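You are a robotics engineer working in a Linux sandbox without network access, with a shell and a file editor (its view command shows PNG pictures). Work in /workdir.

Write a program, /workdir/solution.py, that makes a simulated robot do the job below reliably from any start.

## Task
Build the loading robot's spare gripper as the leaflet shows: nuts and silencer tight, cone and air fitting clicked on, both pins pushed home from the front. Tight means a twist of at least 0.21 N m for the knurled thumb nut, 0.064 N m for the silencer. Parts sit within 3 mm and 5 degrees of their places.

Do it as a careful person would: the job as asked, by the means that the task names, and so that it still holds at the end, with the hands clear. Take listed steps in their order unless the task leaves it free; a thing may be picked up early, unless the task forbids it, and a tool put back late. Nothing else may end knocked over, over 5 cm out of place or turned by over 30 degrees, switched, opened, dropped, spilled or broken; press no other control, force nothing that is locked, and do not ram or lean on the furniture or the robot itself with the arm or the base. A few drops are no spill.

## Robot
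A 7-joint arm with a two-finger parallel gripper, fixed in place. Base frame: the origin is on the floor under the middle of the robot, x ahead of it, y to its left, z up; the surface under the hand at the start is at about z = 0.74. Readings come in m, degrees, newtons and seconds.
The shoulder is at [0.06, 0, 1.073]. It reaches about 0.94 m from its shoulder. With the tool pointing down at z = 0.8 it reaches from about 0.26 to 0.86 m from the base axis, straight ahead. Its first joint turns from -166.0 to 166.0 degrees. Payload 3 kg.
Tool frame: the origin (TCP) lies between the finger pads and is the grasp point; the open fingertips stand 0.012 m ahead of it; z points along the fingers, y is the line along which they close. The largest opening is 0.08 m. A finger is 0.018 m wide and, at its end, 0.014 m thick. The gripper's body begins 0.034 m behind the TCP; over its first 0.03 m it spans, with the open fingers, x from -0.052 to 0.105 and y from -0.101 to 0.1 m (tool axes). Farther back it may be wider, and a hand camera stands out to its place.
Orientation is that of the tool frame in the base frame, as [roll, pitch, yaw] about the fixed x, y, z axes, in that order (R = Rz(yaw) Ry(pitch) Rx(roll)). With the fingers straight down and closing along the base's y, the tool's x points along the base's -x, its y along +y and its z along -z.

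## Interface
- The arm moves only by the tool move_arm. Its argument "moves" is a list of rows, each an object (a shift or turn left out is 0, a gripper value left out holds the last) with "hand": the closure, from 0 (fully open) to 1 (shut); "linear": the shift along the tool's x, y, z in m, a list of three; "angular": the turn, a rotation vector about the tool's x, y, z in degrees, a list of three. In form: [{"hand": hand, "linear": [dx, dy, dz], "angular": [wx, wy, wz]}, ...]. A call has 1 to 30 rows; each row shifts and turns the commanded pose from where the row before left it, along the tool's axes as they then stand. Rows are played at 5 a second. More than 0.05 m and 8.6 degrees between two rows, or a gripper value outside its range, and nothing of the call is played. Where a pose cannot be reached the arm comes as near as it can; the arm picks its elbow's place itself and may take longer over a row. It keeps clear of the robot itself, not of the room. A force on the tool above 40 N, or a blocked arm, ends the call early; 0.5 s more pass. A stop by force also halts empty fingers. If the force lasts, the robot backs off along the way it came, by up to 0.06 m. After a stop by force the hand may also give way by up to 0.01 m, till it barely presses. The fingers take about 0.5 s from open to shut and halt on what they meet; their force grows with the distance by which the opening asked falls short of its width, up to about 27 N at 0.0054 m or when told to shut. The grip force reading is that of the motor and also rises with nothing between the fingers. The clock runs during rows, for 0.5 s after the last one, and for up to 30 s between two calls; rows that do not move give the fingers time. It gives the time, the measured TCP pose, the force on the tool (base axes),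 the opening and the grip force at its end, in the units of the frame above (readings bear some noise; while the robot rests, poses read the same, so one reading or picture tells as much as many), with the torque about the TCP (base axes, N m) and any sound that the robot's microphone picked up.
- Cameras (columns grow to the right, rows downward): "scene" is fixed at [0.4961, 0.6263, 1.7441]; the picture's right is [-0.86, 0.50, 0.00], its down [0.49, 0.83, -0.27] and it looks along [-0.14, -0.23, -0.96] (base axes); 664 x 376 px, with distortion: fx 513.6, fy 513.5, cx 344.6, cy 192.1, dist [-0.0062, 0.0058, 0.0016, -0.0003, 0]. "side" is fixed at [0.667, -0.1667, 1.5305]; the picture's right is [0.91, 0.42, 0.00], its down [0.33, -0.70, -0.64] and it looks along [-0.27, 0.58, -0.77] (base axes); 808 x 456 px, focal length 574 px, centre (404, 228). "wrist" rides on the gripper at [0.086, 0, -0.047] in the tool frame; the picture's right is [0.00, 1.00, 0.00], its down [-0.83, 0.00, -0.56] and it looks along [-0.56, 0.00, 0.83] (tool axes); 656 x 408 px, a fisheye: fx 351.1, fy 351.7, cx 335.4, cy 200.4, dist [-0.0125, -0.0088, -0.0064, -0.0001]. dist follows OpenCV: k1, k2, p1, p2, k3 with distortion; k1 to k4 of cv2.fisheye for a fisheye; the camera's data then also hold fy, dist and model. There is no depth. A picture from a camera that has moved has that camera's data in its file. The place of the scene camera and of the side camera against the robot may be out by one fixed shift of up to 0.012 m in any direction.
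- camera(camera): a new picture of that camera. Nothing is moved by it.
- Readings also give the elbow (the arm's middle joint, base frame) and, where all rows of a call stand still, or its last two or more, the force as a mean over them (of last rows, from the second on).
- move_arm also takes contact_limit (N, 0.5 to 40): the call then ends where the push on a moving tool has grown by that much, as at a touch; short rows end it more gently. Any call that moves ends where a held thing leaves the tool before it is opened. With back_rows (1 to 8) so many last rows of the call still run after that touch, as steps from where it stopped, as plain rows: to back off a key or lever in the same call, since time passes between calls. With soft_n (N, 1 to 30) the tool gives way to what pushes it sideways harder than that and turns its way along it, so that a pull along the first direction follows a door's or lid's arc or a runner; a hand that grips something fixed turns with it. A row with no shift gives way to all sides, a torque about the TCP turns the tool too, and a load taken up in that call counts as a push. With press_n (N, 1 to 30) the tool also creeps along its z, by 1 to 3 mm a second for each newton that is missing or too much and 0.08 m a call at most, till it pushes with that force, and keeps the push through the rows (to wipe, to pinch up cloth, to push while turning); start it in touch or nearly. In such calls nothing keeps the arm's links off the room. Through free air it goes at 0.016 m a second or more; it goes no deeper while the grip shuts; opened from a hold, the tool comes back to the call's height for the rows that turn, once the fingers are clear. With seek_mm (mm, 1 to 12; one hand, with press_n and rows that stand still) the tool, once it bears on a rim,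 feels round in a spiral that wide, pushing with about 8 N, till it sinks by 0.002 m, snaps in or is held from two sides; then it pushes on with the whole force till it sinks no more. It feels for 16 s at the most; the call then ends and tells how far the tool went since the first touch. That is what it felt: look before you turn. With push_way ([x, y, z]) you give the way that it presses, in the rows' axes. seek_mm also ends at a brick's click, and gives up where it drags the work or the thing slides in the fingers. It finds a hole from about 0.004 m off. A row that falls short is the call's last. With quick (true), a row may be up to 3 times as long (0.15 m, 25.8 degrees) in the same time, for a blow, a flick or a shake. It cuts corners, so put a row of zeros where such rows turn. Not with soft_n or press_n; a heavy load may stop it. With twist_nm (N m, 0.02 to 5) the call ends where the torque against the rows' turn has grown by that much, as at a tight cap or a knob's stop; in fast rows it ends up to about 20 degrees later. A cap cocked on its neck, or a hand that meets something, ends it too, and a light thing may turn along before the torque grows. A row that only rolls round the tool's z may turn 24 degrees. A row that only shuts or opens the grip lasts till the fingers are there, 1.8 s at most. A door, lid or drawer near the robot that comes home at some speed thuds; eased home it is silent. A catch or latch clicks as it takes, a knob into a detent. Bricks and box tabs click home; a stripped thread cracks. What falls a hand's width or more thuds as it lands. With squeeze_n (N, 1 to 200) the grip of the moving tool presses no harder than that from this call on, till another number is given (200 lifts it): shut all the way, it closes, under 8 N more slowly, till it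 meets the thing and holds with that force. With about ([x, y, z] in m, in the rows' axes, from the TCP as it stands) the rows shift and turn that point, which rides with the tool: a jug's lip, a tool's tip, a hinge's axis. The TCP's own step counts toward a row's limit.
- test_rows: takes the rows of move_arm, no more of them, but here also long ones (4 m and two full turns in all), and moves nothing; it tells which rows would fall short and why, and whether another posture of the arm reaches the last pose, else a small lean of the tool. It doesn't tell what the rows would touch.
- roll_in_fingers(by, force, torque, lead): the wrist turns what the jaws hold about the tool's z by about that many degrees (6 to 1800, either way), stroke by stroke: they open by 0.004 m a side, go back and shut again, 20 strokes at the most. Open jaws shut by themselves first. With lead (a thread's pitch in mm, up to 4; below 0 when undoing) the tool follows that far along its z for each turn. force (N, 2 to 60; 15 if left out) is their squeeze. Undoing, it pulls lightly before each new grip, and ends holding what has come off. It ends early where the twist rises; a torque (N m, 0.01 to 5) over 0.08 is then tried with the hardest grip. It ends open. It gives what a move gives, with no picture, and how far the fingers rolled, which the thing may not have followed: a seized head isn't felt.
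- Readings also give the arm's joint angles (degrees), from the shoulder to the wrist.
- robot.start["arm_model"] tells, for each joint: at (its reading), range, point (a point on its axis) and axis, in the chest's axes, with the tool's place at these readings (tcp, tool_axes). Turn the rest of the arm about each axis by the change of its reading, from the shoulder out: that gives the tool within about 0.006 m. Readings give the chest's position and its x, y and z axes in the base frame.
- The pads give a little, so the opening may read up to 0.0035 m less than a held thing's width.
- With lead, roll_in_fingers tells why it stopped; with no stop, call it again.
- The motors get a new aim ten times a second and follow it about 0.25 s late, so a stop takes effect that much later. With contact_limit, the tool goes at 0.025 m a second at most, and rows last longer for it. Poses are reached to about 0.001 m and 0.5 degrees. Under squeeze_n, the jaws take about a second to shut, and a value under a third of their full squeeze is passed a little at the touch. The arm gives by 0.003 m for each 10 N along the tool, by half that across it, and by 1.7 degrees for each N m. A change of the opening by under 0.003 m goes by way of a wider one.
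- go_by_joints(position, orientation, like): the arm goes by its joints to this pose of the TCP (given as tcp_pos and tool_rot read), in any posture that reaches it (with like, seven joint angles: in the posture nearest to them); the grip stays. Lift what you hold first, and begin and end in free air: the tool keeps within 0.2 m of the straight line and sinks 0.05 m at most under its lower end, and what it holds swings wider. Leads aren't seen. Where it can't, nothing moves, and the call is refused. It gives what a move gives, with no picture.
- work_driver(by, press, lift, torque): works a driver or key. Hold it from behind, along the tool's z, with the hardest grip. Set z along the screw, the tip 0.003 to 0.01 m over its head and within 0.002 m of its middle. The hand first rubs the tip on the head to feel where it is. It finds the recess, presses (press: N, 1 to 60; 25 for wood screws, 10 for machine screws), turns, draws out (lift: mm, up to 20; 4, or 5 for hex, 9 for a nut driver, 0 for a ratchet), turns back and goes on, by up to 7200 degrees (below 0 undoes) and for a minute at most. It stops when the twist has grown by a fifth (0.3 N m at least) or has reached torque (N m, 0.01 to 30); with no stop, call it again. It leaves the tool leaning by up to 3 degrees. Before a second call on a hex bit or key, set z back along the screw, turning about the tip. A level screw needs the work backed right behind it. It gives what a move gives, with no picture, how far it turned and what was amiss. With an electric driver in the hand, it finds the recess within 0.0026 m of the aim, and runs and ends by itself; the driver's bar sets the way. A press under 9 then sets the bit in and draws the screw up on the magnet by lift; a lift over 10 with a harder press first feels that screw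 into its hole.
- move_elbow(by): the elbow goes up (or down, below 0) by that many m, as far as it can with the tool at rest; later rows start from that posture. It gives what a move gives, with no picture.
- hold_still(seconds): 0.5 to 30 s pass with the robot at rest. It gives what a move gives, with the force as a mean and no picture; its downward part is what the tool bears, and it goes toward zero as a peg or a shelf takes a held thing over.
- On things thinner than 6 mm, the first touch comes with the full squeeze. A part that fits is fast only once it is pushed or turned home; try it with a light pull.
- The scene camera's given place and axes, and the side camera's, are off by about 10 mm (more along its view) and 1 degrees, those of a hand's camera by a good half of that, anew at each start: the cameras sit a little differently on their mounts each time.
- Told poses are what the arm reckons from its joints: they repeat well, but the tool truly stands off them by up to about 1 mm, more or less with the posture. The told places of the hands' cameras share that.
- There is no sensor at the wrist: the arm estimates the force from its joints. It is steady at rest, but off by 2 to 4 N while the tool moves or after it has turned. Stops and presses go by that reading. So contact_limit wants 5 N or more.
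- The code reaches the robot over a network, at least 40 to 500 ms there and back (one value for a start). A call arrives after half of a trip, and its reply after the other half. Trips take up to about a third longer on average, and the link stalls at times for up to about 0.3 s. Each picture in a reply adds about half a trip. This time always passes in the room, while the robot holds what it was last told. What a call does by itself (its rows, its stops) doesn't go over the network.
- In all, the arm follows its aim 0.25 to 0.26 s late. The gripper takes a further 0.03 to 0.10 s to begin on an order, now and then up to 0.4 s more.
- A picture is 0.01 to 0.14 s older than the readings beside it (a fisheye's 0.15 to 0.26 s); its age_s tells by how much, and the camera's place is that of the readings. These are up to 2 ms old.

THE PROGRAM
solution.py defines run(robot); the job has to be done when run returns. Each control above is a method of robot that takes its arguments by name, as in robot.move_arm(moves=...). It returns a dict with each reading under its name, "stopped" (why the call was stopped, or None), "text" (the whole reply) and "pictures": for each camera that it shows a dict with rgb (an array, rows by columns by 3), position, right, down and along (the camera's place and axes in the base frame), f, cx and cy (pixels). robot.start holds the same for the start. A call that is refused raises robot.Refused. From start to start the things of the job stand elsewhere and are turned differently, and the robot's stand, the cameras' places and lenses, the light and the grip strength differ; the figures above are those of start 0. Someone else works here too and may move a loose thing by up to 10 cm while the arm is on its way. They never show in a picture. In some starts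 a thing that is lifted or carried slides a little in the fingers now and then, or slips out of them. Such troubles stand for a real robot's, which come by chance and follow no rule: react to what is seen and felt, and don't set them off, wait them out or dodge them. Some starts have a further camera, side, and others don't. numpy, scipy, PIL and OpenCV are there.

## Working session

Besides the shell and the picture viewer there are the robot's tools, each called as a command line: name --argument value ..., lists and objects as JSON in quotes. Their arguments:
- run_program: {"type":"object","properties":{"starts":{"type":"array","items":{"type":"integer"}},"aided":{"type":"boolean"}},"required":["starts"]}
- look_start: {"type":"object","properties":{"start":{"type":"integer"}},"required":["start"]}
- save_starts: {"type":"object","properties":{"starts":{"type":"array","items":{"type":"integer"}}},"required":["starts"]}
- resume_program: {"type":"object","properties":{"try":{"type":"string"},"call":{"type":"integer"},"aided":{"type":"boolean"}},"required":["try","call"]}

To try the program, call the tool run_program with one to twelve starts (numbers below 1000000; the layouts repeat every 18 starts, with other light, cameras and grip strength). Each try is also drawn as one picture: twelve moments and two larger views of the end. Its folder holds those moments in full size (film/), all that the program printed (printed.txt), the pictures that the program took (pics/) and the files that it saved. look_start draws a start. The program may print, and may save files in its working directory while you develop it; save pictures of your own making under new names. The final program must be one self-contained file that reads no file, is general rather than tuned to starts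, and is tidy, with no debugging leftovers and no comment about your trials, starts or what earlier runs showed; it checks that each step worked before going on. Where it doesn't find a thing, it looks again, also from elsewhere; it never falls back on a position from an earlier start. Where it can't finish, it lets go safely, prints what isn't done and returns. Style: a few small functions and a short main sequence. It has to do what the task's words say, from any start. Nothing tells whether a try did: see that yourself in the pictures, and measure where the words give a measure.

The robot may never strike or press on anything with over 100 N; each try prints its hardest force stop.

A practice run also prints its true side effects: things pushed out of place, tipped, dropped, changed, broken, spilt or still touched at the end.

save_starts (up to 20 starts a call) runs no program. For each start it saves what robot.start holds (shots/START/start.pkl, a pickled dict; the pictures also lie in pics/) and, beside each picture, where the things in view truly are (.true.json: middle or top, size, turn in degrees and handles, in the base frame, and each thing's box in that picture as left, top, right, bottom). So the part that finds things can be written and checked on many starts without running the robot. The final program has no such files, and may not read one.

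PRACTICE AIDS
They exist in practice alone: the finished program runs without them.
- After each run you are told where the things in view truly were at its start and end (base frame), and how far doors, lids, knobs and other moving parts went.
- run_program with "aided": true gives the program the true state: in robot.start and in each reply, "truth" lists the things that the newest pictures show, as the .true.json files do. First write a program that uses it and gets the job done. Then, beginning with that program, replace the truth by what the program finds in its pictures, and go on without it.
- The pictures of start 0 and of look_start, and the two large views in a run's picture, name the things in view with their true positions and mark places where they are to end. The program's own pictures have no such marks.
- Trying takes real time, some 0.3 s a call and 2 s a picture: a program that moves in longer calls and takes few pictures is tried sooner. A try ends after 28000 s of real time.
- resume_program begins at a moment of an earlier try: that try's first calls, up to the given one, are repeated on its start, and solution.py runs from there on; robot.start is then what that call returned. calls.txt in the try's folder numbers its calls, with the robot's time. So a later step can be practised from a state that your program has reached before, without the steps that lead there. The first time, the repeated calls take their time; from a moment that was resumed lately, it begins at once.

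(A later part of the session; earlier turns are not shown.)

```bash
cd /workdir; cat src/i_cell.py src/j_handle.py
```

```text
# ---------------------------------------------------------------- the bench

# Where in the base's frame to look for what stands round it, and for the parts.
FIXTURES = {'stand': ((180, 350), (0, 150)), 'rack': ((140, 300), (-200, -50)), 'leaflet': ((-200, 200), (80, 340))}
WORKPLACE = (-480, 460), (-270, 330)


def relief(points, cell=5.0, margin=25.0):
    """A function that gives the height of the highest of the points within margin of a place."""
    low = points[:, :2].min(0) - 2 * margin
    heights = np.zeros(((points[:, :2].max(0) + 2 * margin - low) / cell).astype(int), np.float32)
    np.maximum.at(heights, tuple(((points[:, :2] - low) / cell).astype(int).T), points[:, 2])
    heights = cv2.dilate(heights, cv2.getStructuringElement(cv2.MORPH_ELLIPSE, (int(2 * margin / cell) + 1,) * 2))
    return lambda at: heights[tuple(np.clip(((at[:, :2] - low) / cell).astype(int), 0, np.array(heights.shape) - 1).T)]


class Cell:
    """What is known of the bench: the base and what stands round it, the loose parts and the built ones."""

    def __init__(self, arm):
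        rough = search_base(arm)
        views = circle_base(arm, rough)
        for pose in overview(rough):
            arm.travel(pose, rough[2, 3] + 200)
            views.append(arm.look())
        self.arm, (self.base, arm.mount) = arm, calibrate(views, rough)
        arm.mat = mat_colour([arm.view(view.picture, view.opening) for view in views], self.base)
        views = [arm.view(view.picture, view.opening) for view in views]
        self.floor = self.base[2, 3] + BENCH
        self.built, self.loose, self.load, self.lost_at = [Thing('base', self.base)], [], None, None
        self.fixtures = [find_fixture(views[5:], kind, self.base, *where) for kind, where in FIXTURES.items()]
        self.asides, self.failed_grips, self.headroom = itertools.cycle((-100, 50, 100, -50, 0)), [], 12.0
        self.take_stock(views, *WORKPLACE)

    def missing(self):
        return Counter(KIT) - Counter(thing.kind for thing in self.built + self.loose)

    def take_stock(self, views, xs, ys, strict=None, strays=()):
        """Looks for the missing parts in a rectangle of the base's frame; of the strict kind, only clear ones count."""
        points = grid(self.base @ shift(z=BENCH), xs, ys, 3.0)
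        found = resting_parts(views, self.missing(), points, self.built[:1] + self.fixtures)
        parts = choose([*found, *strays], self.missing(), self.built + self.loose)
        self.loose += [part for part in parts if part.kind != strict or part.score > 0.66]

    def room(self):
        """Points all through the room in which a part may have come to rest on something or against it."""
        spots = grid(self.base @ shift(z=BENCH), WORKPLACE[0], (-215, 330), 3.5).reshape(-1, 3)
        spots = spots[cKDTree(self.obstacles()[:, :2]).query(spots[:, :2])[0] < 70]
        top = np.maximum(relief(self.obstacles(self.fixtures[-1]))(spots) - self.floor, 0) + 45
        return np.vstack([spots[top > z] + z * Z for z in np.arange(2, 250, 3.5)])

    def search(self, kind):
        """Looks round where a part was last lost; while one of a kind is missing, all over the bench and the base."""
        views = []
        if self.lost_at is not None:
            (x, y, _), self.lost_at = carry(inv(self.base), self.lost_at), None
            for dx, dy in ((-90, 20), (0, -130), (90, 20)):
                views.append(self.look_from(overlook(self.base, x + dx, min(y + dy, 30), -12)))
            self.take_stock(views, (x - 150, x + 150), (y - 150, y + 150), strict=kind)
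        if self.missing()[kind]:
            views += [self.look_from(pose) for pose in overview(self.base, next(self.asides))]
            self.take_stock(views, *WORKPLACE, strict=kind)
        if self.missing()[kind]:
            views += [self.look_from(pose) for pose in all_round(self.base, next(self.asides) / 5)]
            strays = stray_parts(views, kind, self.room(), self.fixtures + self.built + self.loose)
            self.take_stock(views, *WORKPLACE, strays=strays)

    def forget(self, thing):
        self.loose, self.lost_at = [other for other in self.loose if other is not thing], thing.middle

    def look(self):
        view = self.arm.look()
        view.blank_plate(self.base)
        return view

    def look_from(self, pose):
        """Takes a picture from a pose, and forgets the loose parts that have gone from their places."""
        self.arm.straighten(pose)
        self.go(pose)
        view = self.look()
        for thing in filter(view.lacks, self.loose):
            self.forget(thing)
        return view

    def obstacles(self, *but):
        things = [thing for thing in self.fixtures + self.built + self.loose if thing not in but]
        return np.vstack([carry(thing.pose, thing.shape.skin) for thing in things])

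    def lift_needed(self, T, height_at):
        """How far the hand at T must rise till it, its load and the forearm are clear over everything."""
        points = [carry(T, HAND_SKIN), carry(forearm_at(T), FOREARM_SKIN)]
        if self.load:
            points.append(carry(T @ self.load.held, self.load.shape.skin[::5]) - self.load.sag * Z)
        points = np.vstack(points)
        return self.headroom + max(np.maximum(height_at(points), self.floor) - points[:, 2])

    def go(self, target):
        """Takes the hand over all that is in the way to the target, or to as near over it as is safely clear."""
        arm, height_at = self.arm, relief(self.obstacles())
        way = [frame(T[:3, :3], within(T[:3, 3], 310, np.inf)) for T in between(arm.pose, target, 30.0, 8.0)[:-1]]
        way = [arm.pose] + way + [target]
        needs = maximum_filter1d([T[2, 3] + self.lift_needed(T, height_at) for T in way], 3)
        if self.load is None:
            needs[:-1] = np.maximum(needs[:-1], self.floor + 135)
        heights = np.minimum(np.maximum.accumulate(needs), np.maximum.accumulate(needs[::-1])[::-1])
        way = [raised(T, z) for T, z in zip(way, heights)]
        done = arm.move(way[0], *way)
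        self.check_load()
        if not done:
            passed = max(np.argmin([norm(gap(arm.pose, T)) for T in way]), 1)
            arm.move(*way[:passed][::-1])
            self.headroom = min(self.headroom + 12, 48)
            raise Trouble('the arm did not get to where it was sent')

    def check_load(self):
        if self.load and self.arm.opening < EMPTY:
            kind, self.load, self.lost_at = self.load.kind, None, self.arm.pose[:3, 3]
            self.arm.grip(EMPTY + 1)
            raise Trouble(f'the {kind} slipped out of the fingers')

    def free_spots(self, thing):
        """A few places on the bench with room round them, not far from a thing."""
        spots = grid(self.base @ shift(z=BENCH), (-360, 380), (-200, 110), 15.0).reshape(-1, 3)
        room = cKDTree(self.obstacles(thing)[:, :2]).query(spots[:, :2])[0]
        awkward = np.maximum(abs(norm((spots - SHOULDER)[:, :2], axis=1) - 500) - 130, 0)
        merit = np.minimum(room, 85) - 0.05 * norm(spots - thing.middle, axis=1) - 0.3 * awkward
        for _ in range(4):
            yield spots[merit.argmax()]
            merit[norm(spots - spots[merit.argmax()], axis=1) < 90] = -np.inf


# ---------------------------------------------------------------- handling a part

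class Load:
    """A part that the hand took at a pose; held is its pose in the tool's frame, and it may hang lower by sag."""

    def __init__(self, kind, taken_at, held, width):
        self.kind, self.shape, self.taken_at = kind, SHAPES[kind], taken_at
        self.held, self.width, self.sag = held, width, 12.0

    def hand_for(self, pose):
        return pose @ inv(self.held)


def ends_of(cell, step, pose):
    """The poses to which a part may be brought for a step from a pose.

    A silencer rests with its top lowest, and the hand cannot lean far enough to bring it quite upright at once.
    """
    askew = turn(*np.cross(pose[2, :3], Z) * 7 * (step.kind == 'silencer'))
    return [end @ askew for end in alike(step.kind, cell.base @ step.seat @ shift(z=step.short))]


def plan_for(cell, thing, ends, depth, grips=holds):
    """The cheapest plan that the arm can carry out and whose grip has not failed before, or None."""
    options = (plan for plan in plans(thing, ends, depth, cell.obstacles(thing), cell.floor, grips)
               if all(norm(gap(T, plan.hand)) > 14 for T in cell.failed_grips))
    for plan in itertools.islice(options, 6):
        last, height = plan.end @ inv(plan.held), cell.floor + 180
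        over = raised(plan.hand, height)
        if cell.arm.reaches(over, plan.hand, over, raised(last, height), last):
            return plan


def moved_to(thing, spot, yaw):
    """The pose of a thing that is turned about the vertical and set on a spot of the bench."""
    pose = turn(z=yaw) @ shift(*-thing.middle) @ thing.pose
    return shift(*spot - Z * carry(pose, thing.shape.corners)[:, 2].min()) @ pose


def turned_on(thing, spot):
    return [moved_to(thing, spot, yaw) for yaw in range(0, 360, 30)]


def cheapest(cell, thing, pose, ends, depth):
    """The cheapest plan for a thing if it had a pose, without asking the arm; of endless cost if there is none."""
    options = plans(Thing(thing.kind, pose), ends, depth, cell.obstacles(thing), cell.floor)
    return next(options, Plan(np.inf, hand_at(thing.middle, bearing(thing.middle)), *[None] * 4))


def likely_plan(cell, thing, pose, step):
    return cheapest(cell, thing, pose, ends_of(cell, step, pose), step.depth - step.short)


def level_rest(thing):
    """The pose in which a thing lies on its side, on the same one as now if it does."""
    level = [pose for pose in rests(thing.kind) if abs(pose[2, 2]) < 0.3]
    return min(level, key=lambda pose: abs(abs(pose[2, 0]) - abs(thing.pose[2, 0])))


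def handiest(thing, poses, plan_from):
    """Those of the poses from which the next move is easiest, each in all its turns."""
    costs = np.array([plan_from(pose).cost for pose in poses])
    return [end for pose in itertools.compress(poses, costs < costs.min() + 2) for end in alike(thing.kind, pose)]


def better_poses(cell, thing, step, spot, again):
    """Sets of poses on a spot from which a part can be taken for its step, or at least be stood up."""
    lying, standing = [turned_on(Thing(thing.kind, rest), spot) for rest in (level_rest(thing), rests(thing.kind)[0])]
    choices = [standing, lying] if again or stands(thing) else [lying, standing]
    for poses in [lying] if thing.pose[2, 2] < -0.5 or step.kind == 'pin' else choices:
        yield handiest(thing, poses, lambda pose: likely_plan(cell, thing, pose, step))
    ends = [shift(z=5) @ end for end in alike(thing.kind, standing[0]) + standing]
    yield handiest(thing, lying, lambda pose: cheapest(cell, thing, pose, ends, 0))


def way_down(cell, thing, choices, grips=holds):
    """A plan to set a thing down in one of the first set of poses that will do, as low as the fingers allow."""
    options = (plan_for(cell, thing, shift(z=over) @ ends, 0, grips)
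               for ends in filter(len, choices) for over in (1, 5, 9, 13))
    return next(filter(None, options), None)


def way_aside(cell, thing, grips=holds):
    return way_down(cell, thing, (turned_on(thing, spot) for spot in cell.free_spots(thing)), grips)


def in_the_way(cell, thing):
    """The loose parts without which the fingers could get at a thing."""
    for other in sorted(cell.loose, key=lambda other: norm(other.middle - thing.middle))[1:4]:
        if any(plans(thing, [shift(z=200) @ thing.pose], 0, cell.obstacles(thing, other), cell.floor, pinches)):
            yield other


def detour(cell, thing, step, moves):
    """What to move first, and how: the thing to a better pose or a freer place, or else a part out of its way."""
    aside, spot = way_aside(cell, thing), list(cell.free_spots(thing))[moves % 2]
    better = aside and way_down(cell, thing, better_poses(cell, thing, step, spot, again=moves > 0))
    plan = better or aside or way_aside(cell, thing, pinches)
    if plan:
        return thing, plan
    for other in in_the_way(cell, thing):
        plan = way_aside(cell, other)
        if plan and look_closely(cell, other, plan.hand, 0.6) and (plan := way_aside(cell, other)):
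            return other, plan
    cell.failed_grips.clear()
    raise Trouble(f'the fingers cannot get at the {thing.kind}')


def look_closely(cell, thing, hand, least):
    """Looks at a loose part from over where the hand is to take it and updates its pose; False if it seems gone."""
    view = cell.look_from(hand_at(within(hand[:3, 3], 310, 765) + 55 * Z, yaw_of(hand)))
    view = view.among(cell.loose + cell.built, thing.middle)
    fits = [at_rest([view], guess, cell.floor) for guess in (thing, closer([view], thing, 6))]
    seen = max(fits, key=lambda fitted: fitted.score)
    thing.pose, moved = seen.pose, norm(seen.middle - thing.middle)
    return seen.score > (least if moved < 2.5 else max(least, 0.55))


def either_way(thing):
    """The thing's pose; for one whose ends are alike, its poses with either end as its top that do not point down."""
    if thing.kind in EITHER_END_UP:
        return [pose for pose in (thing.pose, thing.pose @ thing.shape.flip) if pose[2, 2] > -0.5]
    return [thing.pose]


def locate(cell, step):
    """The loose part that is easiest to take for a step, freshly looked at. In doubt, it is searched for anew."""
    for _ in range(4):
        older = list(cell.loose)
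        cell.search(step.kind)
        options = [(likely_plan(cell, thing, pose, step), thing, pose)
                   for thing in cell.loose if thing.kind == step.kind for pose in either_way(thing)]
        if options:
            plan, thing, thing.pose = min(options, key=lambda option: option[0].cost)
            if not look_closely(cell, thing, plan.hand, 0.6 if thing in older else 0.35):
                cell.forget(thing)
            if cell.lost_at is None:
                return thing
    raise Trouble(f'the {step.kind} is not to be found')


def approach(cell, thing, plan):
    """Brings the open fingers down round a part, which from then on is no longer sure to be where it was."""
    arm, over = cell.arm, shift(*25 * way_out(thing.pose @ inv(plan.held))) @ plan.hand
    if abs(gap(arm.pose, over)[3:]).max() > 3 or norm((arm.pose - over)[:2, 3]) > 6:
        cell.go(over)
    cell.forget(thing)
    arm.grip(plan.width + SLACK)
    arm.move(raised(over, arm.pose[2, 3]))
    if arm.feel(over, plan.hand, step=5):
        arm.settle(plan.hand)
    elif arm.pose[2, 3] - plan.hand[2, 3] < 4:
        arm.move(shift(z=2) @ arm.pose)
    else:
        raise Trouble(f'the fingers met something over the {thing.kind}')


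def grasp(cell, thing, plan):
    """Takes hold of a part. A mere pinch is gentle, and may turn the part till it is narrower."""
    arm, (squeeze, least) = cell.arm, (12, EMPTY) if plan.grips is pinches else (200, plan.width - 4)
    cell.failed_grips.append(plan.hand)
    approach(cell, thing, plan)
    for _ in range(2):
        off = gap(arm.pose, plan.hand) * [1, 0, 1, 0, 1, 0]
        if arm.grip(0, squeeze) and arm.move(arm.pose, rest=2) and least < arm.opening < plan.width + 1.8:
            cell.load, cell.lost_at = Load(thing.kind, plan.hand, nudge(off) @ plan.held, plan.width), None
            cell.failed_grips.clear()
            return
        arm.grip(plan.width + SLACK)
        arm.move(shift(z=1.5) @ arm.pose)
    raise Trouble(f'the fingers did not close on the {thing.kind}')


def slid(view, hand, load):
    """Fits of a load that may have slid or tipped a little in the fingers."""
    axis = (hand @ load.held)[:3, 2]
    slides = [by * axis for by in (0, -5, 5, -10, 10, -15, -20)] + [-by * Z for by in (5, 10) if axis[2] < 0.9]
    for slide, pitch in itertools.product(slides, (0, -8, 8)):
        guess = Thing(load.kind, shift(*slide) @ hand @ turn(y=pitch) @ load.held)
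        seen = refined([view], guess, hand, [1.5, 0.2, 2, 0.3, 4, 0.3], by_colour=0.25)
        yield Thing(load.kind, seen.pose, seen.score - 0.004 * (norm(slide) + abs(pitch)) - 0.04 * slide.any())


def swung(view, hand, load):
    """Fits of a load that its weight may have swung far down between the fingers."""
    mass = carry(load.held, load.shape.mass)
    for pitch, x, z in itertools.product(range(-90, 91, 10), (-4, 0, 4), (-4, 0, 4, 9)):
        if carry(turn(y=pitch), mass)[2] > mass[2] + 3:
            guess = Thing(load.kind, hand @ shift(x, 0, z) @ turn(y=pitch) @ load.held)
            seen = refined([view], guess, hand, [2, 0.5, 2, 2, 5, 2], by_colour=0.25)
            yield Thing(load.kind, seen.pose, seen.score - 0.12)


def regard(cell):
    """Looks how the load sits in the fingers now; False if it cannot be made out."""
    view, hand, load = cell.look(), cell.arm.pose, cell.load
    best = max(slid(view, hand, load), key=lambda thing: thing.score)
    if best.score < 0.6:
        best = max([best, *swung(view, hand, load)], key=lambda thing: thing.score)
    if best.score > 0.33:
        load.held = inv(hand) @ best.pose
    else:
        load.sag = max(norm(carry(load.held, load.shape.corners), axis=1))
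    return best.score > 0.42


def has_swung(cell, pose):
    """Whether the load has swung well out of the turn of a pose."""
    return norm(gap(cell.arm.pose @ cell.load.held, pose)[3:]) > 12


def bring(cell, pose):
    """Lifts the load out of where it stands and carries it to over a pose."""
    cell.arm.move(shift(z=20) @ cell.arm.pose, step=10)
    cell.check_load()
    cell.go(cell.load.hand_for(pose))


def release(cell, way):
    """Opens the fingers and draws them off the load along a way."""
    arm, load = cell.arm, cell.load
    arm.grip(load.width + (6 if load.kind == 'nut' else SLACK))
    cell.load, clear = None, shift(*way * 28) @ arm.pose
    if not arm.move(clear, step=10):
        arm.move(clear, step=10)


def set_down(cell, pose):
    """Puts the load on the bench in a pose, or as it hangs if it has swung. What may roll is searched for anew."""
    arm, load = cell.arm, cell.load
    bring(cell, shift(z=20) @ pose)
    regard(cell)
    if has_swung(cell, pose):
        pose = moved_to(Thing(load.kind, arm.pose @ load.held), np.r_[pose[:2, 3], cell.floor + 1], 0)
    arm.move(raised(load.hand_for(pose), arm.pose[2, 3]))
    if not arm.feel(load.hand_for(pose), step=4):
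        arm.move(shift(z=1.5) @ arm.pose)
    cell.check_load()
    release(cell, Z)
    cell.loose.append(Thing(load.kind, pose))
    if load.kind not in FLAT_SIDED:
        cell.forget(cell.loose[-1])


def put_aside(cell):
    """Sets the load down on a free spot, with the hand leaning as when it took it, or else not at all."""
    load = cell.load
    for hand, over in itertools.product((load.taken_at, DOWN), (1, 5, 10, 20)):
        thing = Thing(load.kind, hand @ load.held)
        ends = [end for spot in cell.free_spots(thing) for end in turned_on(thing, spot + over * Z)]
        cost, end = best_end(load.held, load.width, ends, 0, cell.obstacles(), cell.floor)
        if cost < 30:
            return set_down(cell, end)
    raise Trouble(f'there is no room to put the {load.kind} down')


def fetch(cell, step):
    """Takes up the part for a step, by way of another place if need be. Returns the pose that it is to get to."""
    for moves in range(6):
        thing = locate(cell, step)
        plan = plan_for(cell, thing, ends_of(cell, step, thing.pose), step.depth - step.short)
        if plan:
            grasp(cell, thing, plan)
            return plan.end @ shift(z=-step.short)
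        thing, plan = detour(cell, thing, step, moves)
        grasp(cell, thing, plan)
        set_down(cell, plan.end)
    raise Trouble(f'the {step.kind} cannot be turned upright')
```

```bash
cd /workdir; cat src/k_build.py src/f_find.py
```

```text
# ---------------------------------------------------------------- fitting a part

def way_left(cell, seat):
    """How far the load still is from its seat."""
    cell.check_load()
    return (inv(seat) @ cell.arm.pose @ cell.load.held)[2, 3]


def push_home(cell, step, seat):
    """Pushes the load on toward its seat, feeling round where it bears on a rim; False if it stays stuck."""
    arm = cell.arm
    for _ in range(3):
        if way_left(cell, seat) > step.short - 2:
            arm.feel(shift(*seat[:3, 2] * (step.short - 3 - way_left(cell, seat))) @ arm.pose)
        if way_left(cell, seat) < step.snug:
            return True
        arm.press(-seat[:3, 2], 10, seek_mm=3)
    return way_left(cell, seat) < step.snug + 1


def aim(cell, step, seat):
    """Looks at the load over its seat and, if it has swung, leans the hand to suit. Returns the seat, maybe turned."""
    load, ends = cell.load, alike(step.kind, cell.base @ step.seat @ shift(z=step.short))
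    for _ in range(3):
        if not regard(cell):
            break
        if not has_swung(cell, seat):
            return seat
        end = best_end(load.held, load.width, ends, step.depth - step.short, cell.obstacles(), cell.floor)[1]
        if end is None:
            break
        seat = end @ shift(z=-step.short)
        cell.go(load.hand_for(seat @ shift(z=step.depth + 8)))
    raise Trouble(f'the {step.kind} has swung too far in the fingers')


def insert(cell, step, seat):
    """Carries the load to the mouth of its place and puts it in. Returns the seat, as it is turned."""
    arm, load, out = cell.arm, cell.load, shift(z=step.depth + 8)
    bring(cell, seat @ out)
    for _ in range(3):
        seat = aim(cell, step, seat)
        hand = load.hand_for(seat @ out)
        arm.move(raised(hand, arm.pose[2, 3]), hand, step=15)
        arm.settle(hand)
        if push_home(cell, step, seat):
            return seat
        arm.move(shift(*seat[:3, 2] * (step.depth + 8 - way_left(cell, seat))) @ arm.pose, step=8)
    if step.kind == 'pad':  # its two ends look alike, so it may be the wrong way up
        load.held = load.held @ load.shape.flip
    raise Trouble(f'the {step.kind} does not go into its place')


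def click(cell, seat):
    """Presses the load in; False if it neither clicks nor holds."""
    cell.arm.press(-seat[:3, 2], 15)
    if 'snap' not in cell.arm.sounds:
        cell.arm.press(-seat[:3, 2], 24)
    return 'snap' in cell.arm.sounds or cell.arm.resists_pull()


def swing(cell, step):
    """The hand's pose on a seated screw part from which it has the most room to turn clockwise, and by how much."""
    seat, width = cell.base @ step.seat, GRIPS[step.kind][0][1]
    point, obstacles = carry(seat, [0, 0, THREADS[step.kind].height]), near(cell.obstacles(), seat)
    hands = [hand_at(point, bearing(point) + 45 + roll) for roll in range(135, -136, -5)]
    runs = itertools.groupby(hands, lambda T: crowding(T, width, obstacles, cell.floor) < 7)
    best = max((list(run) for free, run in runs if free), key=len, default=[])
    if len(best) < 6:
        raise Trouble(f'there is no room to turn the {step.kind}')
    return best[0], 5 * (len(best) - 1)


def start_thread(cell, step, angle):
    """Turns the load into its thread under a light push, and tries with a light pull whether it has caught."""
    arm = cell.arm
    for _ in range(3):
        start, axis = arm.pose, shift(*(arm.pose @ cell.load.held)[:3, 3])
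        arm.press(-Z, 5, axis @ turn(z=-angle) @ inv(axis) @ start)
        if arm.resists_pull():
            return
        arm.move(shift(z=4) @ start)
        cell.check_load()
        arm.press(-Z, 10, seek_mm=3)
    arm.move(shift(z=step.depth + 5) @ arm.pose, step=8)
    raise Trouble(f'the thread of the {step.kind} does not catch')


def stroke(cell, thread, first, angle, **limit):
    """Takes a new grip on a screw part with the hand at first, and turns it on. Returns how far the hand turned."""
    arm = cell.arm
    arm.grip(cell.load.width + 6)
    arm.roll(wrist_roll(arm.pose) - wrist_roll(first))
    arm.move(first)
    if not arm.grip(0, thread.squeeze):
        arm.grip(0, thread.squeeze)
    cell.check_load()
    arm.roll(angle, **limit)
    return wrist_roll(first) - wrist_roll(arm.pose)


def screw(cell, step, seat):
    """Screws the load down till the fingers slip on it; False if they then do not feel the twist twice."""
    thread, (first, angle) = THREADS[step.kind], swing(cell, step)
    left = step.short if way_left(cell, seat) > step.short - 2 else max(way_left(cell, seat), 0) + 0.5
    start_thread(cell, step, min(angle, wrist_roll(cell.arm.pose) - wrist_roll(first) + angle))
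    while left > -0.8 * PITCH:
        left -= PITCH * max(stroke(cell, thread, shift(z=max(left, 0)) @ first, angle), 10) / 360
    stops = (int(stroke(cell, thread, first, angle, twist_nm=thread.twist) < angle - 5) for _ in range(6))
    return 2 in itertools.accumulate(stops)


def fasten(cell, step, seat):
    """Makes the inserted load fast in the way that it needs; False if that is still to do."""
    if step.kind in THREADS:
        return lean(cell.arm.pose) < 8 and screw(cell, step, seat)
    if step.kind in CLICKING:
        return click(cell, seat)
    if step.kind != 'spring':
        cell.arm.press(-seat[:3, 2], 13)
    return True


def inspect(cell, step, aside):
    """Looks at a step's place from the front, or from aside of that.

    Returns how far the part stands off its seat, or None if it is not there. The spring is only looked for.
    """
    seat, sunk = cell.base @ step.seat, step.kind == 'spring'
    top = carry(seat, [0, 0, SHAPES[step.kind].corners[:, 2].max() - 10])
    view = cell.look_from(looking_at(top, 140, heading(cell.base[:3, 1]) + aside, 0 if sunk else 20))
    view = view.among(cell.built, top)
    seen = [refined([view], Thing(step.kind, seat @ shift(z=by)), seat, [0.7, 0.7, 2, 0.7, 0.7, 0.7], (4, 2.5, 1.5))
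            for by in np.arange(0, step.depth + 3, 4.0)]
    best = max(seen, key=lambda thing: thing.score + 0.08 * (thing is seen[0]))
    if best.score > 0.35:
        return 0 if sunk else (inv(seat) @ best.pose)[2, 3]


def take_hold(cell, step, proud):
    """Grips a part that stands in its place but is not home yet, and pushes it on. Returns its seat."""
    thing = Thing(step.kind, cell.base @ step.seat @ shift(z=proud))
    plan = plan_for(cell, thing, ends_of(cell, step, thing.pose), 0)
    if plan is None:
        raise Trouble(f'the fingers cannot get at the {step.kind} in its place')
    if step.kind in THREADS:
        hand = shift(z=proud) @ swing(cell, step)[0]
        plan = plan._replace(hand=hand, held=inv(hand) @ thing.pose)
    grasp(cell, thing, plan)
    push_home(cell, step, cell.base @ step.seat)
    return cell.base @ step.seat


def let_go(cell, step):
    """Leaves the load, if there is one, in its place if it has got there, and else on the bench."""
    cell.check_load()
    if cell.load:
        seat = cell.base @ step.seat
        *aside, left = (inv(seat) @ cell.arm.pose @ cell.load.held)[:3, 3]
        if norm(aside) < 10 and left < step.depth:
            release(cell, seat[:3, 2])
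        else:
            put_aside(cell)


def knocked_off(cell):
    """How many of the parts that were last put on, and only rest there, have gone; they no longer count as built."""
    for count, step in enumerate(STEPS[:len(cell.built) - 1][::-1]):
        last = cell.built.pop()
        if step.kind in FASTENED or any(inspect(cell, step, aside) is not None for aside in (-25, 25, 0)):
            cell.built.append(last)
            return count


def put_in(cell, step):
    """Fetches the part for a step and inserts it. Returns its seat."""
    seat = fetch(cell, step)
    if step.kind in THREADS and lean(cell.load.hand_for(seat)) < 8:
        seat = seat @ turn(z=wrist_roll(swing(cell, step)[0]) - wrist_roll(cell.load.hand_for(seat)))
    return insert(cell, step, seat)


def build(cell, step):
    """Does one step of the leaflet, over again till it is seen to have worked or an earlier one is seen undone."""
    cell.arm.sounds, fast = '', step.kind not in FASTENED
    for attempt in range(10):
        try:
            let_go(cell, step)
            proud = inspect(cell, step, (-25, 0, 25)[attempt % 3]) if attempt else None
            if fast and proud is not None and proud < (1.5 if step.kind in THREADS else 2.3):
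                cell.built.append(Thing(step.kind, cell.base @ step.seat))
                return
            if attempt and proud is None and knocked_off(cell):
                return
            fast = fasten(cell, step, put_in(cell, step) if proud is None else take_hold(cell, step, proud))
        except (Trouble, cell.arm.robot.Refused) as trouble:
            print(f'Trying again: {trouble}.')
    let_go(cell, step)
    raise Trouble(f'the {step.kind} is not in its place')


def withdraw(arm):
    """Takes the hand clear; what it may still hold is first lowered till it bears."""
    if arm.holds:
        arm.feel(shift(z=BENCH_GUESS - arm.pose[2, 3]) @ arm.pose, step=4)
    arm.grip(arm.opening + SLACK)
    arm.move(raised(arm.pose, BENCH_GUESS + 300))


def run(robot):
    arm, to_do = Arm(robot), STEPS
    try:
        cell = Cell(arm)
        for _ in range(2 * len(STEPS)):
            if to_do:
                build(cell, to_do[0])
                to_do = STEPS[len(cell.built) - 1:]
    except (Trouble, robot.Refused) as trouble:
        print(f'Stopped: {trouble}.')
    print(f'Not fitted: {", ".join(step.kind for step in to_do)}.' if to_do else 'The gripper is built.')
    withdraw(arm)


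# ---------------------------------------------------------------- finding the parts

@functools.cache
def rests(kind):
    """The poses in which a part can rest on a level surface, the upright one first."""
    shape = SHAPES[kind]
    planes = ConvexHull(shape.corners).equations
    feet = shape.mass - (planes @ np.r_[shape.mass, 1])[:, None] * planes[:, :3]
    poses = {}
    for *down, height in planes[(feet @ planes[:, :3].T + planes[:, 3]).max(1) < 0.01]:
        axes = Rotation.align_vectors([-Z], [down])[0].as_matrix()
        poses[round(down[2], 1), round(abs(down[0])) if kind in FLAT_SIDED else 0] = frame(axes, -height * Z)
    return [poses[key] for key in sorted(poses) if key[0] < 1 or kind not in EITHER_END_UP + ('pad',)]


def key_solid(kind):
    """The piece of a part that is easiest to spot."""
    solids = [solid for solid in SHAPES[kind].solids if solid.volume > 800]
    return min(solids, key=lambda solid: COLOURS.index(solid.colour))


def ground(points, fixtures):
    """Bench points raised onto the plates that lie there, and which of them are clear of the leaflet."""
    points, clear = points.copy(), np.ones(points.shape[:-1], bool)
    for fixture in fixtures:
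        plate = fixture.shape.solids[0].corners
        local = carry(inv(fixture.pose), points)[..., :2]
        over = ((local > plate.min(0)[:2] - 2) & (local < plate.max(0)[:2] + 2)).all(-1)
        if fixture.kind == 'leaflet':
            clear &= ~over
        else:
            points[over, 2] = carry(fixture.pose, plate)[:, 2].max()
    return points, clear


def patches(views, colour, points, clear):
    """The groups of clear bench points over which most pictures show a colour."""
    share = np.zeros(points.shape[:2])
    for height in (5, 13, 35) if colour == 'blue' else (5, 13):
        votes, count = 0, 0.05
        for view in views:
            stain, seen = view.stain(COLOURS.index(colour), points + height * Z)
            weight = seen * view.nearness(points)
            votes, count = votes + stain * weight, count + weight
        share = np.maximum(share, votes / count * clear)
    for contour in cv2.findContours(np.uint8(share > 0.58), cv2.RETR_EXTERNAL, cv2.CHAIN_APPROX_NONE)[0]:
        area = cv2.drawContours(np.zeros(share.shape, np.uint8), [contour], 0, 1, -1)
        if 4 <= area.sum() < 3000:
            yield points[cv2.dilate(area, np.ones((3, 3))) > 0]


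def best_views(views, point, count=4):
    """A few pictures that show a point from near by, and from different sides."""
    left, chosen = [view for view in views if view.shows(view.project(point))], []

    def cost(view):
        sight = view.pose[:3, 3] - point
        alike = max([unit(sight) @ unit(other.pose[:3, 3] - point) for other in chosen], default=0)
        return norm(sight) + 150 * max(alike, 0) ** 8 + 100 * (not view.shows(view.project(point + circle(35))).all())

    while left and len(chosen) < count:
        chosen.append(min(left, key=cost))
        left.remove(chosen[-1])
    return chosen


def best_fit(views, kind, poses, spots, band):
    """The thing whose colours match best among the poses, each moved to each of the spots."""
    middle, best = spots.mean(0), Thing(kind, poses[0], -1)
    for pose in poses:
        score = np.subtract(*colour_match(views, SHAPES[kind], shift(*middle) @ pose, spots - middle, band))
        if score.max() > best.score:
            best = Thing(kind, shift(*spots[score.argmax()]) @ pose, score.max())
    return best


def closer(views, thing, band):
    """A thing found with a wide band round its outline, found again with a narrow one."""
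    spin = 100 * band / np.ptp(thing.shape.corners, axis=0).max()
    poses = [turn(z=yaw) @ shift(*-thing.middle) @ thing.pose for yaw in np.linspace(-1.5, 1.5, 7) * spin]
    reach = (-1.5 * band, 1.51 * band)
    return best_fit(views, thing.kind, poses, grid(shift(*thing.middle), reach, reach, band * 0.3).reshape(-1, 3), 2.5)


def refined(views, thing, pivot, spread, reaches=(5, 3, 2, 1.5), by_colour=0.5):
    """The thing laid on the pictures' edges, with a score for how well edges and colours agree.

    spread tells how far it may be shifted along and turned about the axes of the pivot.
    """
    def pose(x):
        return pivot @ nudge(x) @ inv(pivot) @ thing.pose

    x, share = fit(lambda x: [(view, thing.shape, inv(view.pose) @ pose(x)) for view in views], spread, reaches)
    match = max(np.subtract(*colour_match(views, thing.shape, pose(x)))[0], -0.2)
    return Thing(thing.kind, pose(x), (1 - by_colour) * share + by_colour * match)


def stands(thing):
    return abs(thing.pose[2, 2]) > 0.97


def at_rest(views, thing, floor):
    """A resting thing refined, as far as its support leaves it free."""
    aloft = carry(thing.pose, thing.shape.corners)[:, 2].min() - floor
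    on_bench = aloft < 2.2
    thing = Thing(thing.kind, shift(z=-aloft * on_bench) @ thing.pose)
    lean = 0.02 if stands(thing) else 0.5 if on_bench else 2.5
    return refined(views, thing, shift(*thing.middle), [4, 4, 0.1 if on_bench else 1.5, lean, lean, 5])


def guesses(views, kind, spots):
    """For each way that a part can rest, its likeliest pose with its key solid over one of the spots."""
    size = np.ptp(SHAPES[kind].corners, axis=0).max()
    band = np.clip(size / 25, 2.2, 8)
    spots = spots[np.unique((spots / (1.3 * band)).round(), axis=0, return_index=True)[1]]
    for rest in rests(kind):
        rest = shift(*-carry(rest, key_solid(kind).corners.mean(0))[:2]) @ rest
        upright = abs(rest[2, 2]) > 0.97
        turns = 1 if upright and kind not in FLAT_SIDED else 180 if upright else 360
        yaws = np.arange(0, turns, min(230 * band / size, 20))
        thing = best_fit(views, kind, [turn(z=yaw) @ rest for yaw in yaws], spots, band)
        if thing.score > 0.3:
            yield closer(views, thing, band) if band > 2.5 else thing


def parts_on(views, kinds, spots, floor):
    """What may stand on a patch of spots; where the best guess leaves many of them bare, more is looked for there."""
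    for _ in range(3):
        near_by = best_views(views, spots.mean(0) + 15 * Z)
        rough = sorted((thing for kind in kinds for thing in guesses(near_by[:3], kind, spots)), key=lambda t: -t.score)
        fine = [at_rest(near_by, thing, floor) for thing in rough[:5] if thing.score > rough[0].score - 0.25]
        yield from fine
        if not fine:
            break
        best = max(fine, key=lambda thing: thing.score)
        spots = spots[cKDTree(carry(best.pose, best.shape.skin)[:, :2]).query(spots[:, :2])[0] > 9]
        if len(spots) < 20:
            break


def resting_parts(views, wanted, points, fixtures):
    """What may rest on the bench points, or on the plates there, of the wanted kinds."""
    floor = points[0, 0, 2]
    points, clear = ground(points, fixtures)
    for colour in {key_solid(kind).colour for kind in wanted}:
        kinds = [kind for kind in wanted if key_solid(kind).colour == colour]
        for spots in patches(views, colour, points, clear & ((colour != 'grey') | (points[..., 2] < floor + 20))):
            yield from parts_on(views, kinds, spots, floor)


def first_hits(things, points, eye):
    """On the line from the eye through each point: how far off the first of the things is, and its colour."""
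    sight, depth, colours = unit(points - eye), np.full(len(points), 1000.0), np.zeros(len(points), int)
    for thing in things:
        size, into = norm(np.ptp(thing.shape.corners, axis=0)) / 2, inv(thing.pose)
        index = np.flatnonzero(norm(np.cross(sight, thing.middle - eye), axis=1) < size)
        for solid in thing.shape.solids:
            hit = 1000 * (1 - solid.crossing(carry(into, eye + 1000 * sight[index]), carry(into, eye), 1.5))
            colours[index[hit < depth[index]]] = COLOURS.index(solid.colour)
            depth[index] = np.minimum(depth[index], hit)
    return depth, colours


def stained(views, colour, points, known):
    """Those points in the room at which several pictures show a colour that no known thing accounts for."""
    for things, least in (((), 0.3), (known, 0.65)):
        witnesses, votes, count = 0, 0, 0.1
        for view in views:
            (stain, seen), eye = view.stain(colour, points), view.pose[:3, 3]
            depth, behind = first_hits(things, points, eye)
            seen &= (norm(points - eye, axis=1) < depth) & (behind != colour) & (behind != COLOURS.index('paper'))
            weight = seen * view.nearness(points)
            witnesses, votes, count = witnesses + stain * seen, votes + stain * weight, count + weight
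        points = points[(witnesses > 2.3) & (votes / count > least)]
    return points


def cube(middle, step, count=1):
    return middle + step * np.array(list(itertools.product(range(-count, count + 1), repeat=3)))


def unlike(a, b):
    along = (a.pose[:3, :3] * b.pose[:3, :3]).sum(0)
    return along[2] < 0.93 or a.kind in FLAT_SIDED and abs(along[0]) < 0.93


def tumbled(views, kind, lump, known):
    """Several unlike poses in which a part, turned any way, may fill a lump of points between known things."""
    shape, random = SHAPES[kind], np.random.default_rng(0)
    anchor = mass_of([solid for solid in shape.solids if solid.colour == key_solid(kind).colour])
    size = np.ptp(shape.corners, axis=0).max()
    band = np.clip(size / 20, 2.5, 8)
    spots = np.vstack([random.permutation(lump)[:60], cube(lump.mean(0), 1.3 * band)])
    turns = [np.eye(3), *Rotation.random(800 if kind in FLAT_SIDED else 400, random).as_matrix()]
    rough = [best_fit(views, kind, [frame(axes, -axes @ anchor)], spots, band) for axes in turns]
    picked = []
    for thing in sorted(rough, key=lambda other: -other.score)[:150]:
        if len(picked) < 10 and all(unlike(other, thing) for other in picked) and not any(map(thing.overlaps, known)):
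            picked.append(thing)
    for thing in picked:
        for scale in (1, 0.6, 0.3) if thing.score > 0.2 else ():
            middle = carry(thing.pose, anchor)
            poses = [turn(*v) @ shift(*-middle) @ thing.pose for v in cube(0, scale * 200 * band / size)]
            thing = best_fit(views, kind, poses, cube(middle, scale * band), max(scale * band, 2))
        if thing.score > 0.25:
            yield from (thing, Thing(kind, thing.pose @ shift(*anchor) @ turn(x=180) @ shift(*-anchor)))


def freely_refined(views, thing):
    for reaches in ((8, 6, 4, 3), (5, 3, 2, 1.5)):
        thing = refined(views, thing, shift(*thing.middle), [3, 3, 3, 6, 6, 6], reaches)
    return Thing(thing.kind, thing.pose, thing.score - 0.05)


def stray_parts(views, kind, points, known):
    """What may lie anyhow among the points in the room, also on known things or against them, of one kind."""
    shape = SHAPES[kind]
    points, size = stained(views, COLOURS.index(key_solid(kind).colour), points, known), np.ptp(shape.corners, axis=0)
    slips = [shift(z=s * size[2] / 9) @ flip for s in SIDES for flip in (np.eye(4), shape.flip)] + [shape.flip]
    for _ in range(8):
        if len(points) < 8:
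            break
        middle = points[cKDTree(points).query_ball_point(points, 12, return_length=True).argmax()]
        close = norm(points - middle, axis=1) < 0.7 * size.max()
        near_by = best_views([view for view in views if not view.among(known, middle).hides(middle)], middle)
        among = [view.among(known, middle) for view in near_by]
        fits = [freely_refined(among, thing) for thing in tumbled(near_by, kind, points[close], known)]
        fits = sorted((thing for thing in fits if not any(map(thing.overlaps, known))), key=lambda thing: -thing.score)
        yield from fits + [freely_refined(among, Thing(kind, thing.pose @ slip)) for thing in fits[:2] for slip in slips]
        points = points[~close]


def choose(found, wanted, known):
    """The best of the found parts that have room and score enough: of each kind, as many as are wanted at the most."""
    parts = []
    for thing in sorted(found, key=lambda thing: -thing.score - 0.03 * (thing.pose[2, 2] > 0.97)):
        free = not any(thing.overlaps(other) for other in parts + known)
        if free and thing.score > 0.42 and sum(part.kind == thing.kind for part in parts) < wanted[thing.kind]:
            parts.append(thing)
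    return parts


def find_fixture(views, kind, base, xs, ys):
    """A rack or the leaflet, which stand roughly square to the base within the given part of its frame."""
    poses = [turn(z=heading(base[:3, 0]) + yaw) for yaw in range(-20, 21, 4)]
    spots = grid(base @ shift(z=BENCH), xs, ys, 12.0).reshape(-1, 3)
    return at_rest(views, closer(views, best_fit(views, kind, poses, spots, 9), 9), spots[0, 2])
```

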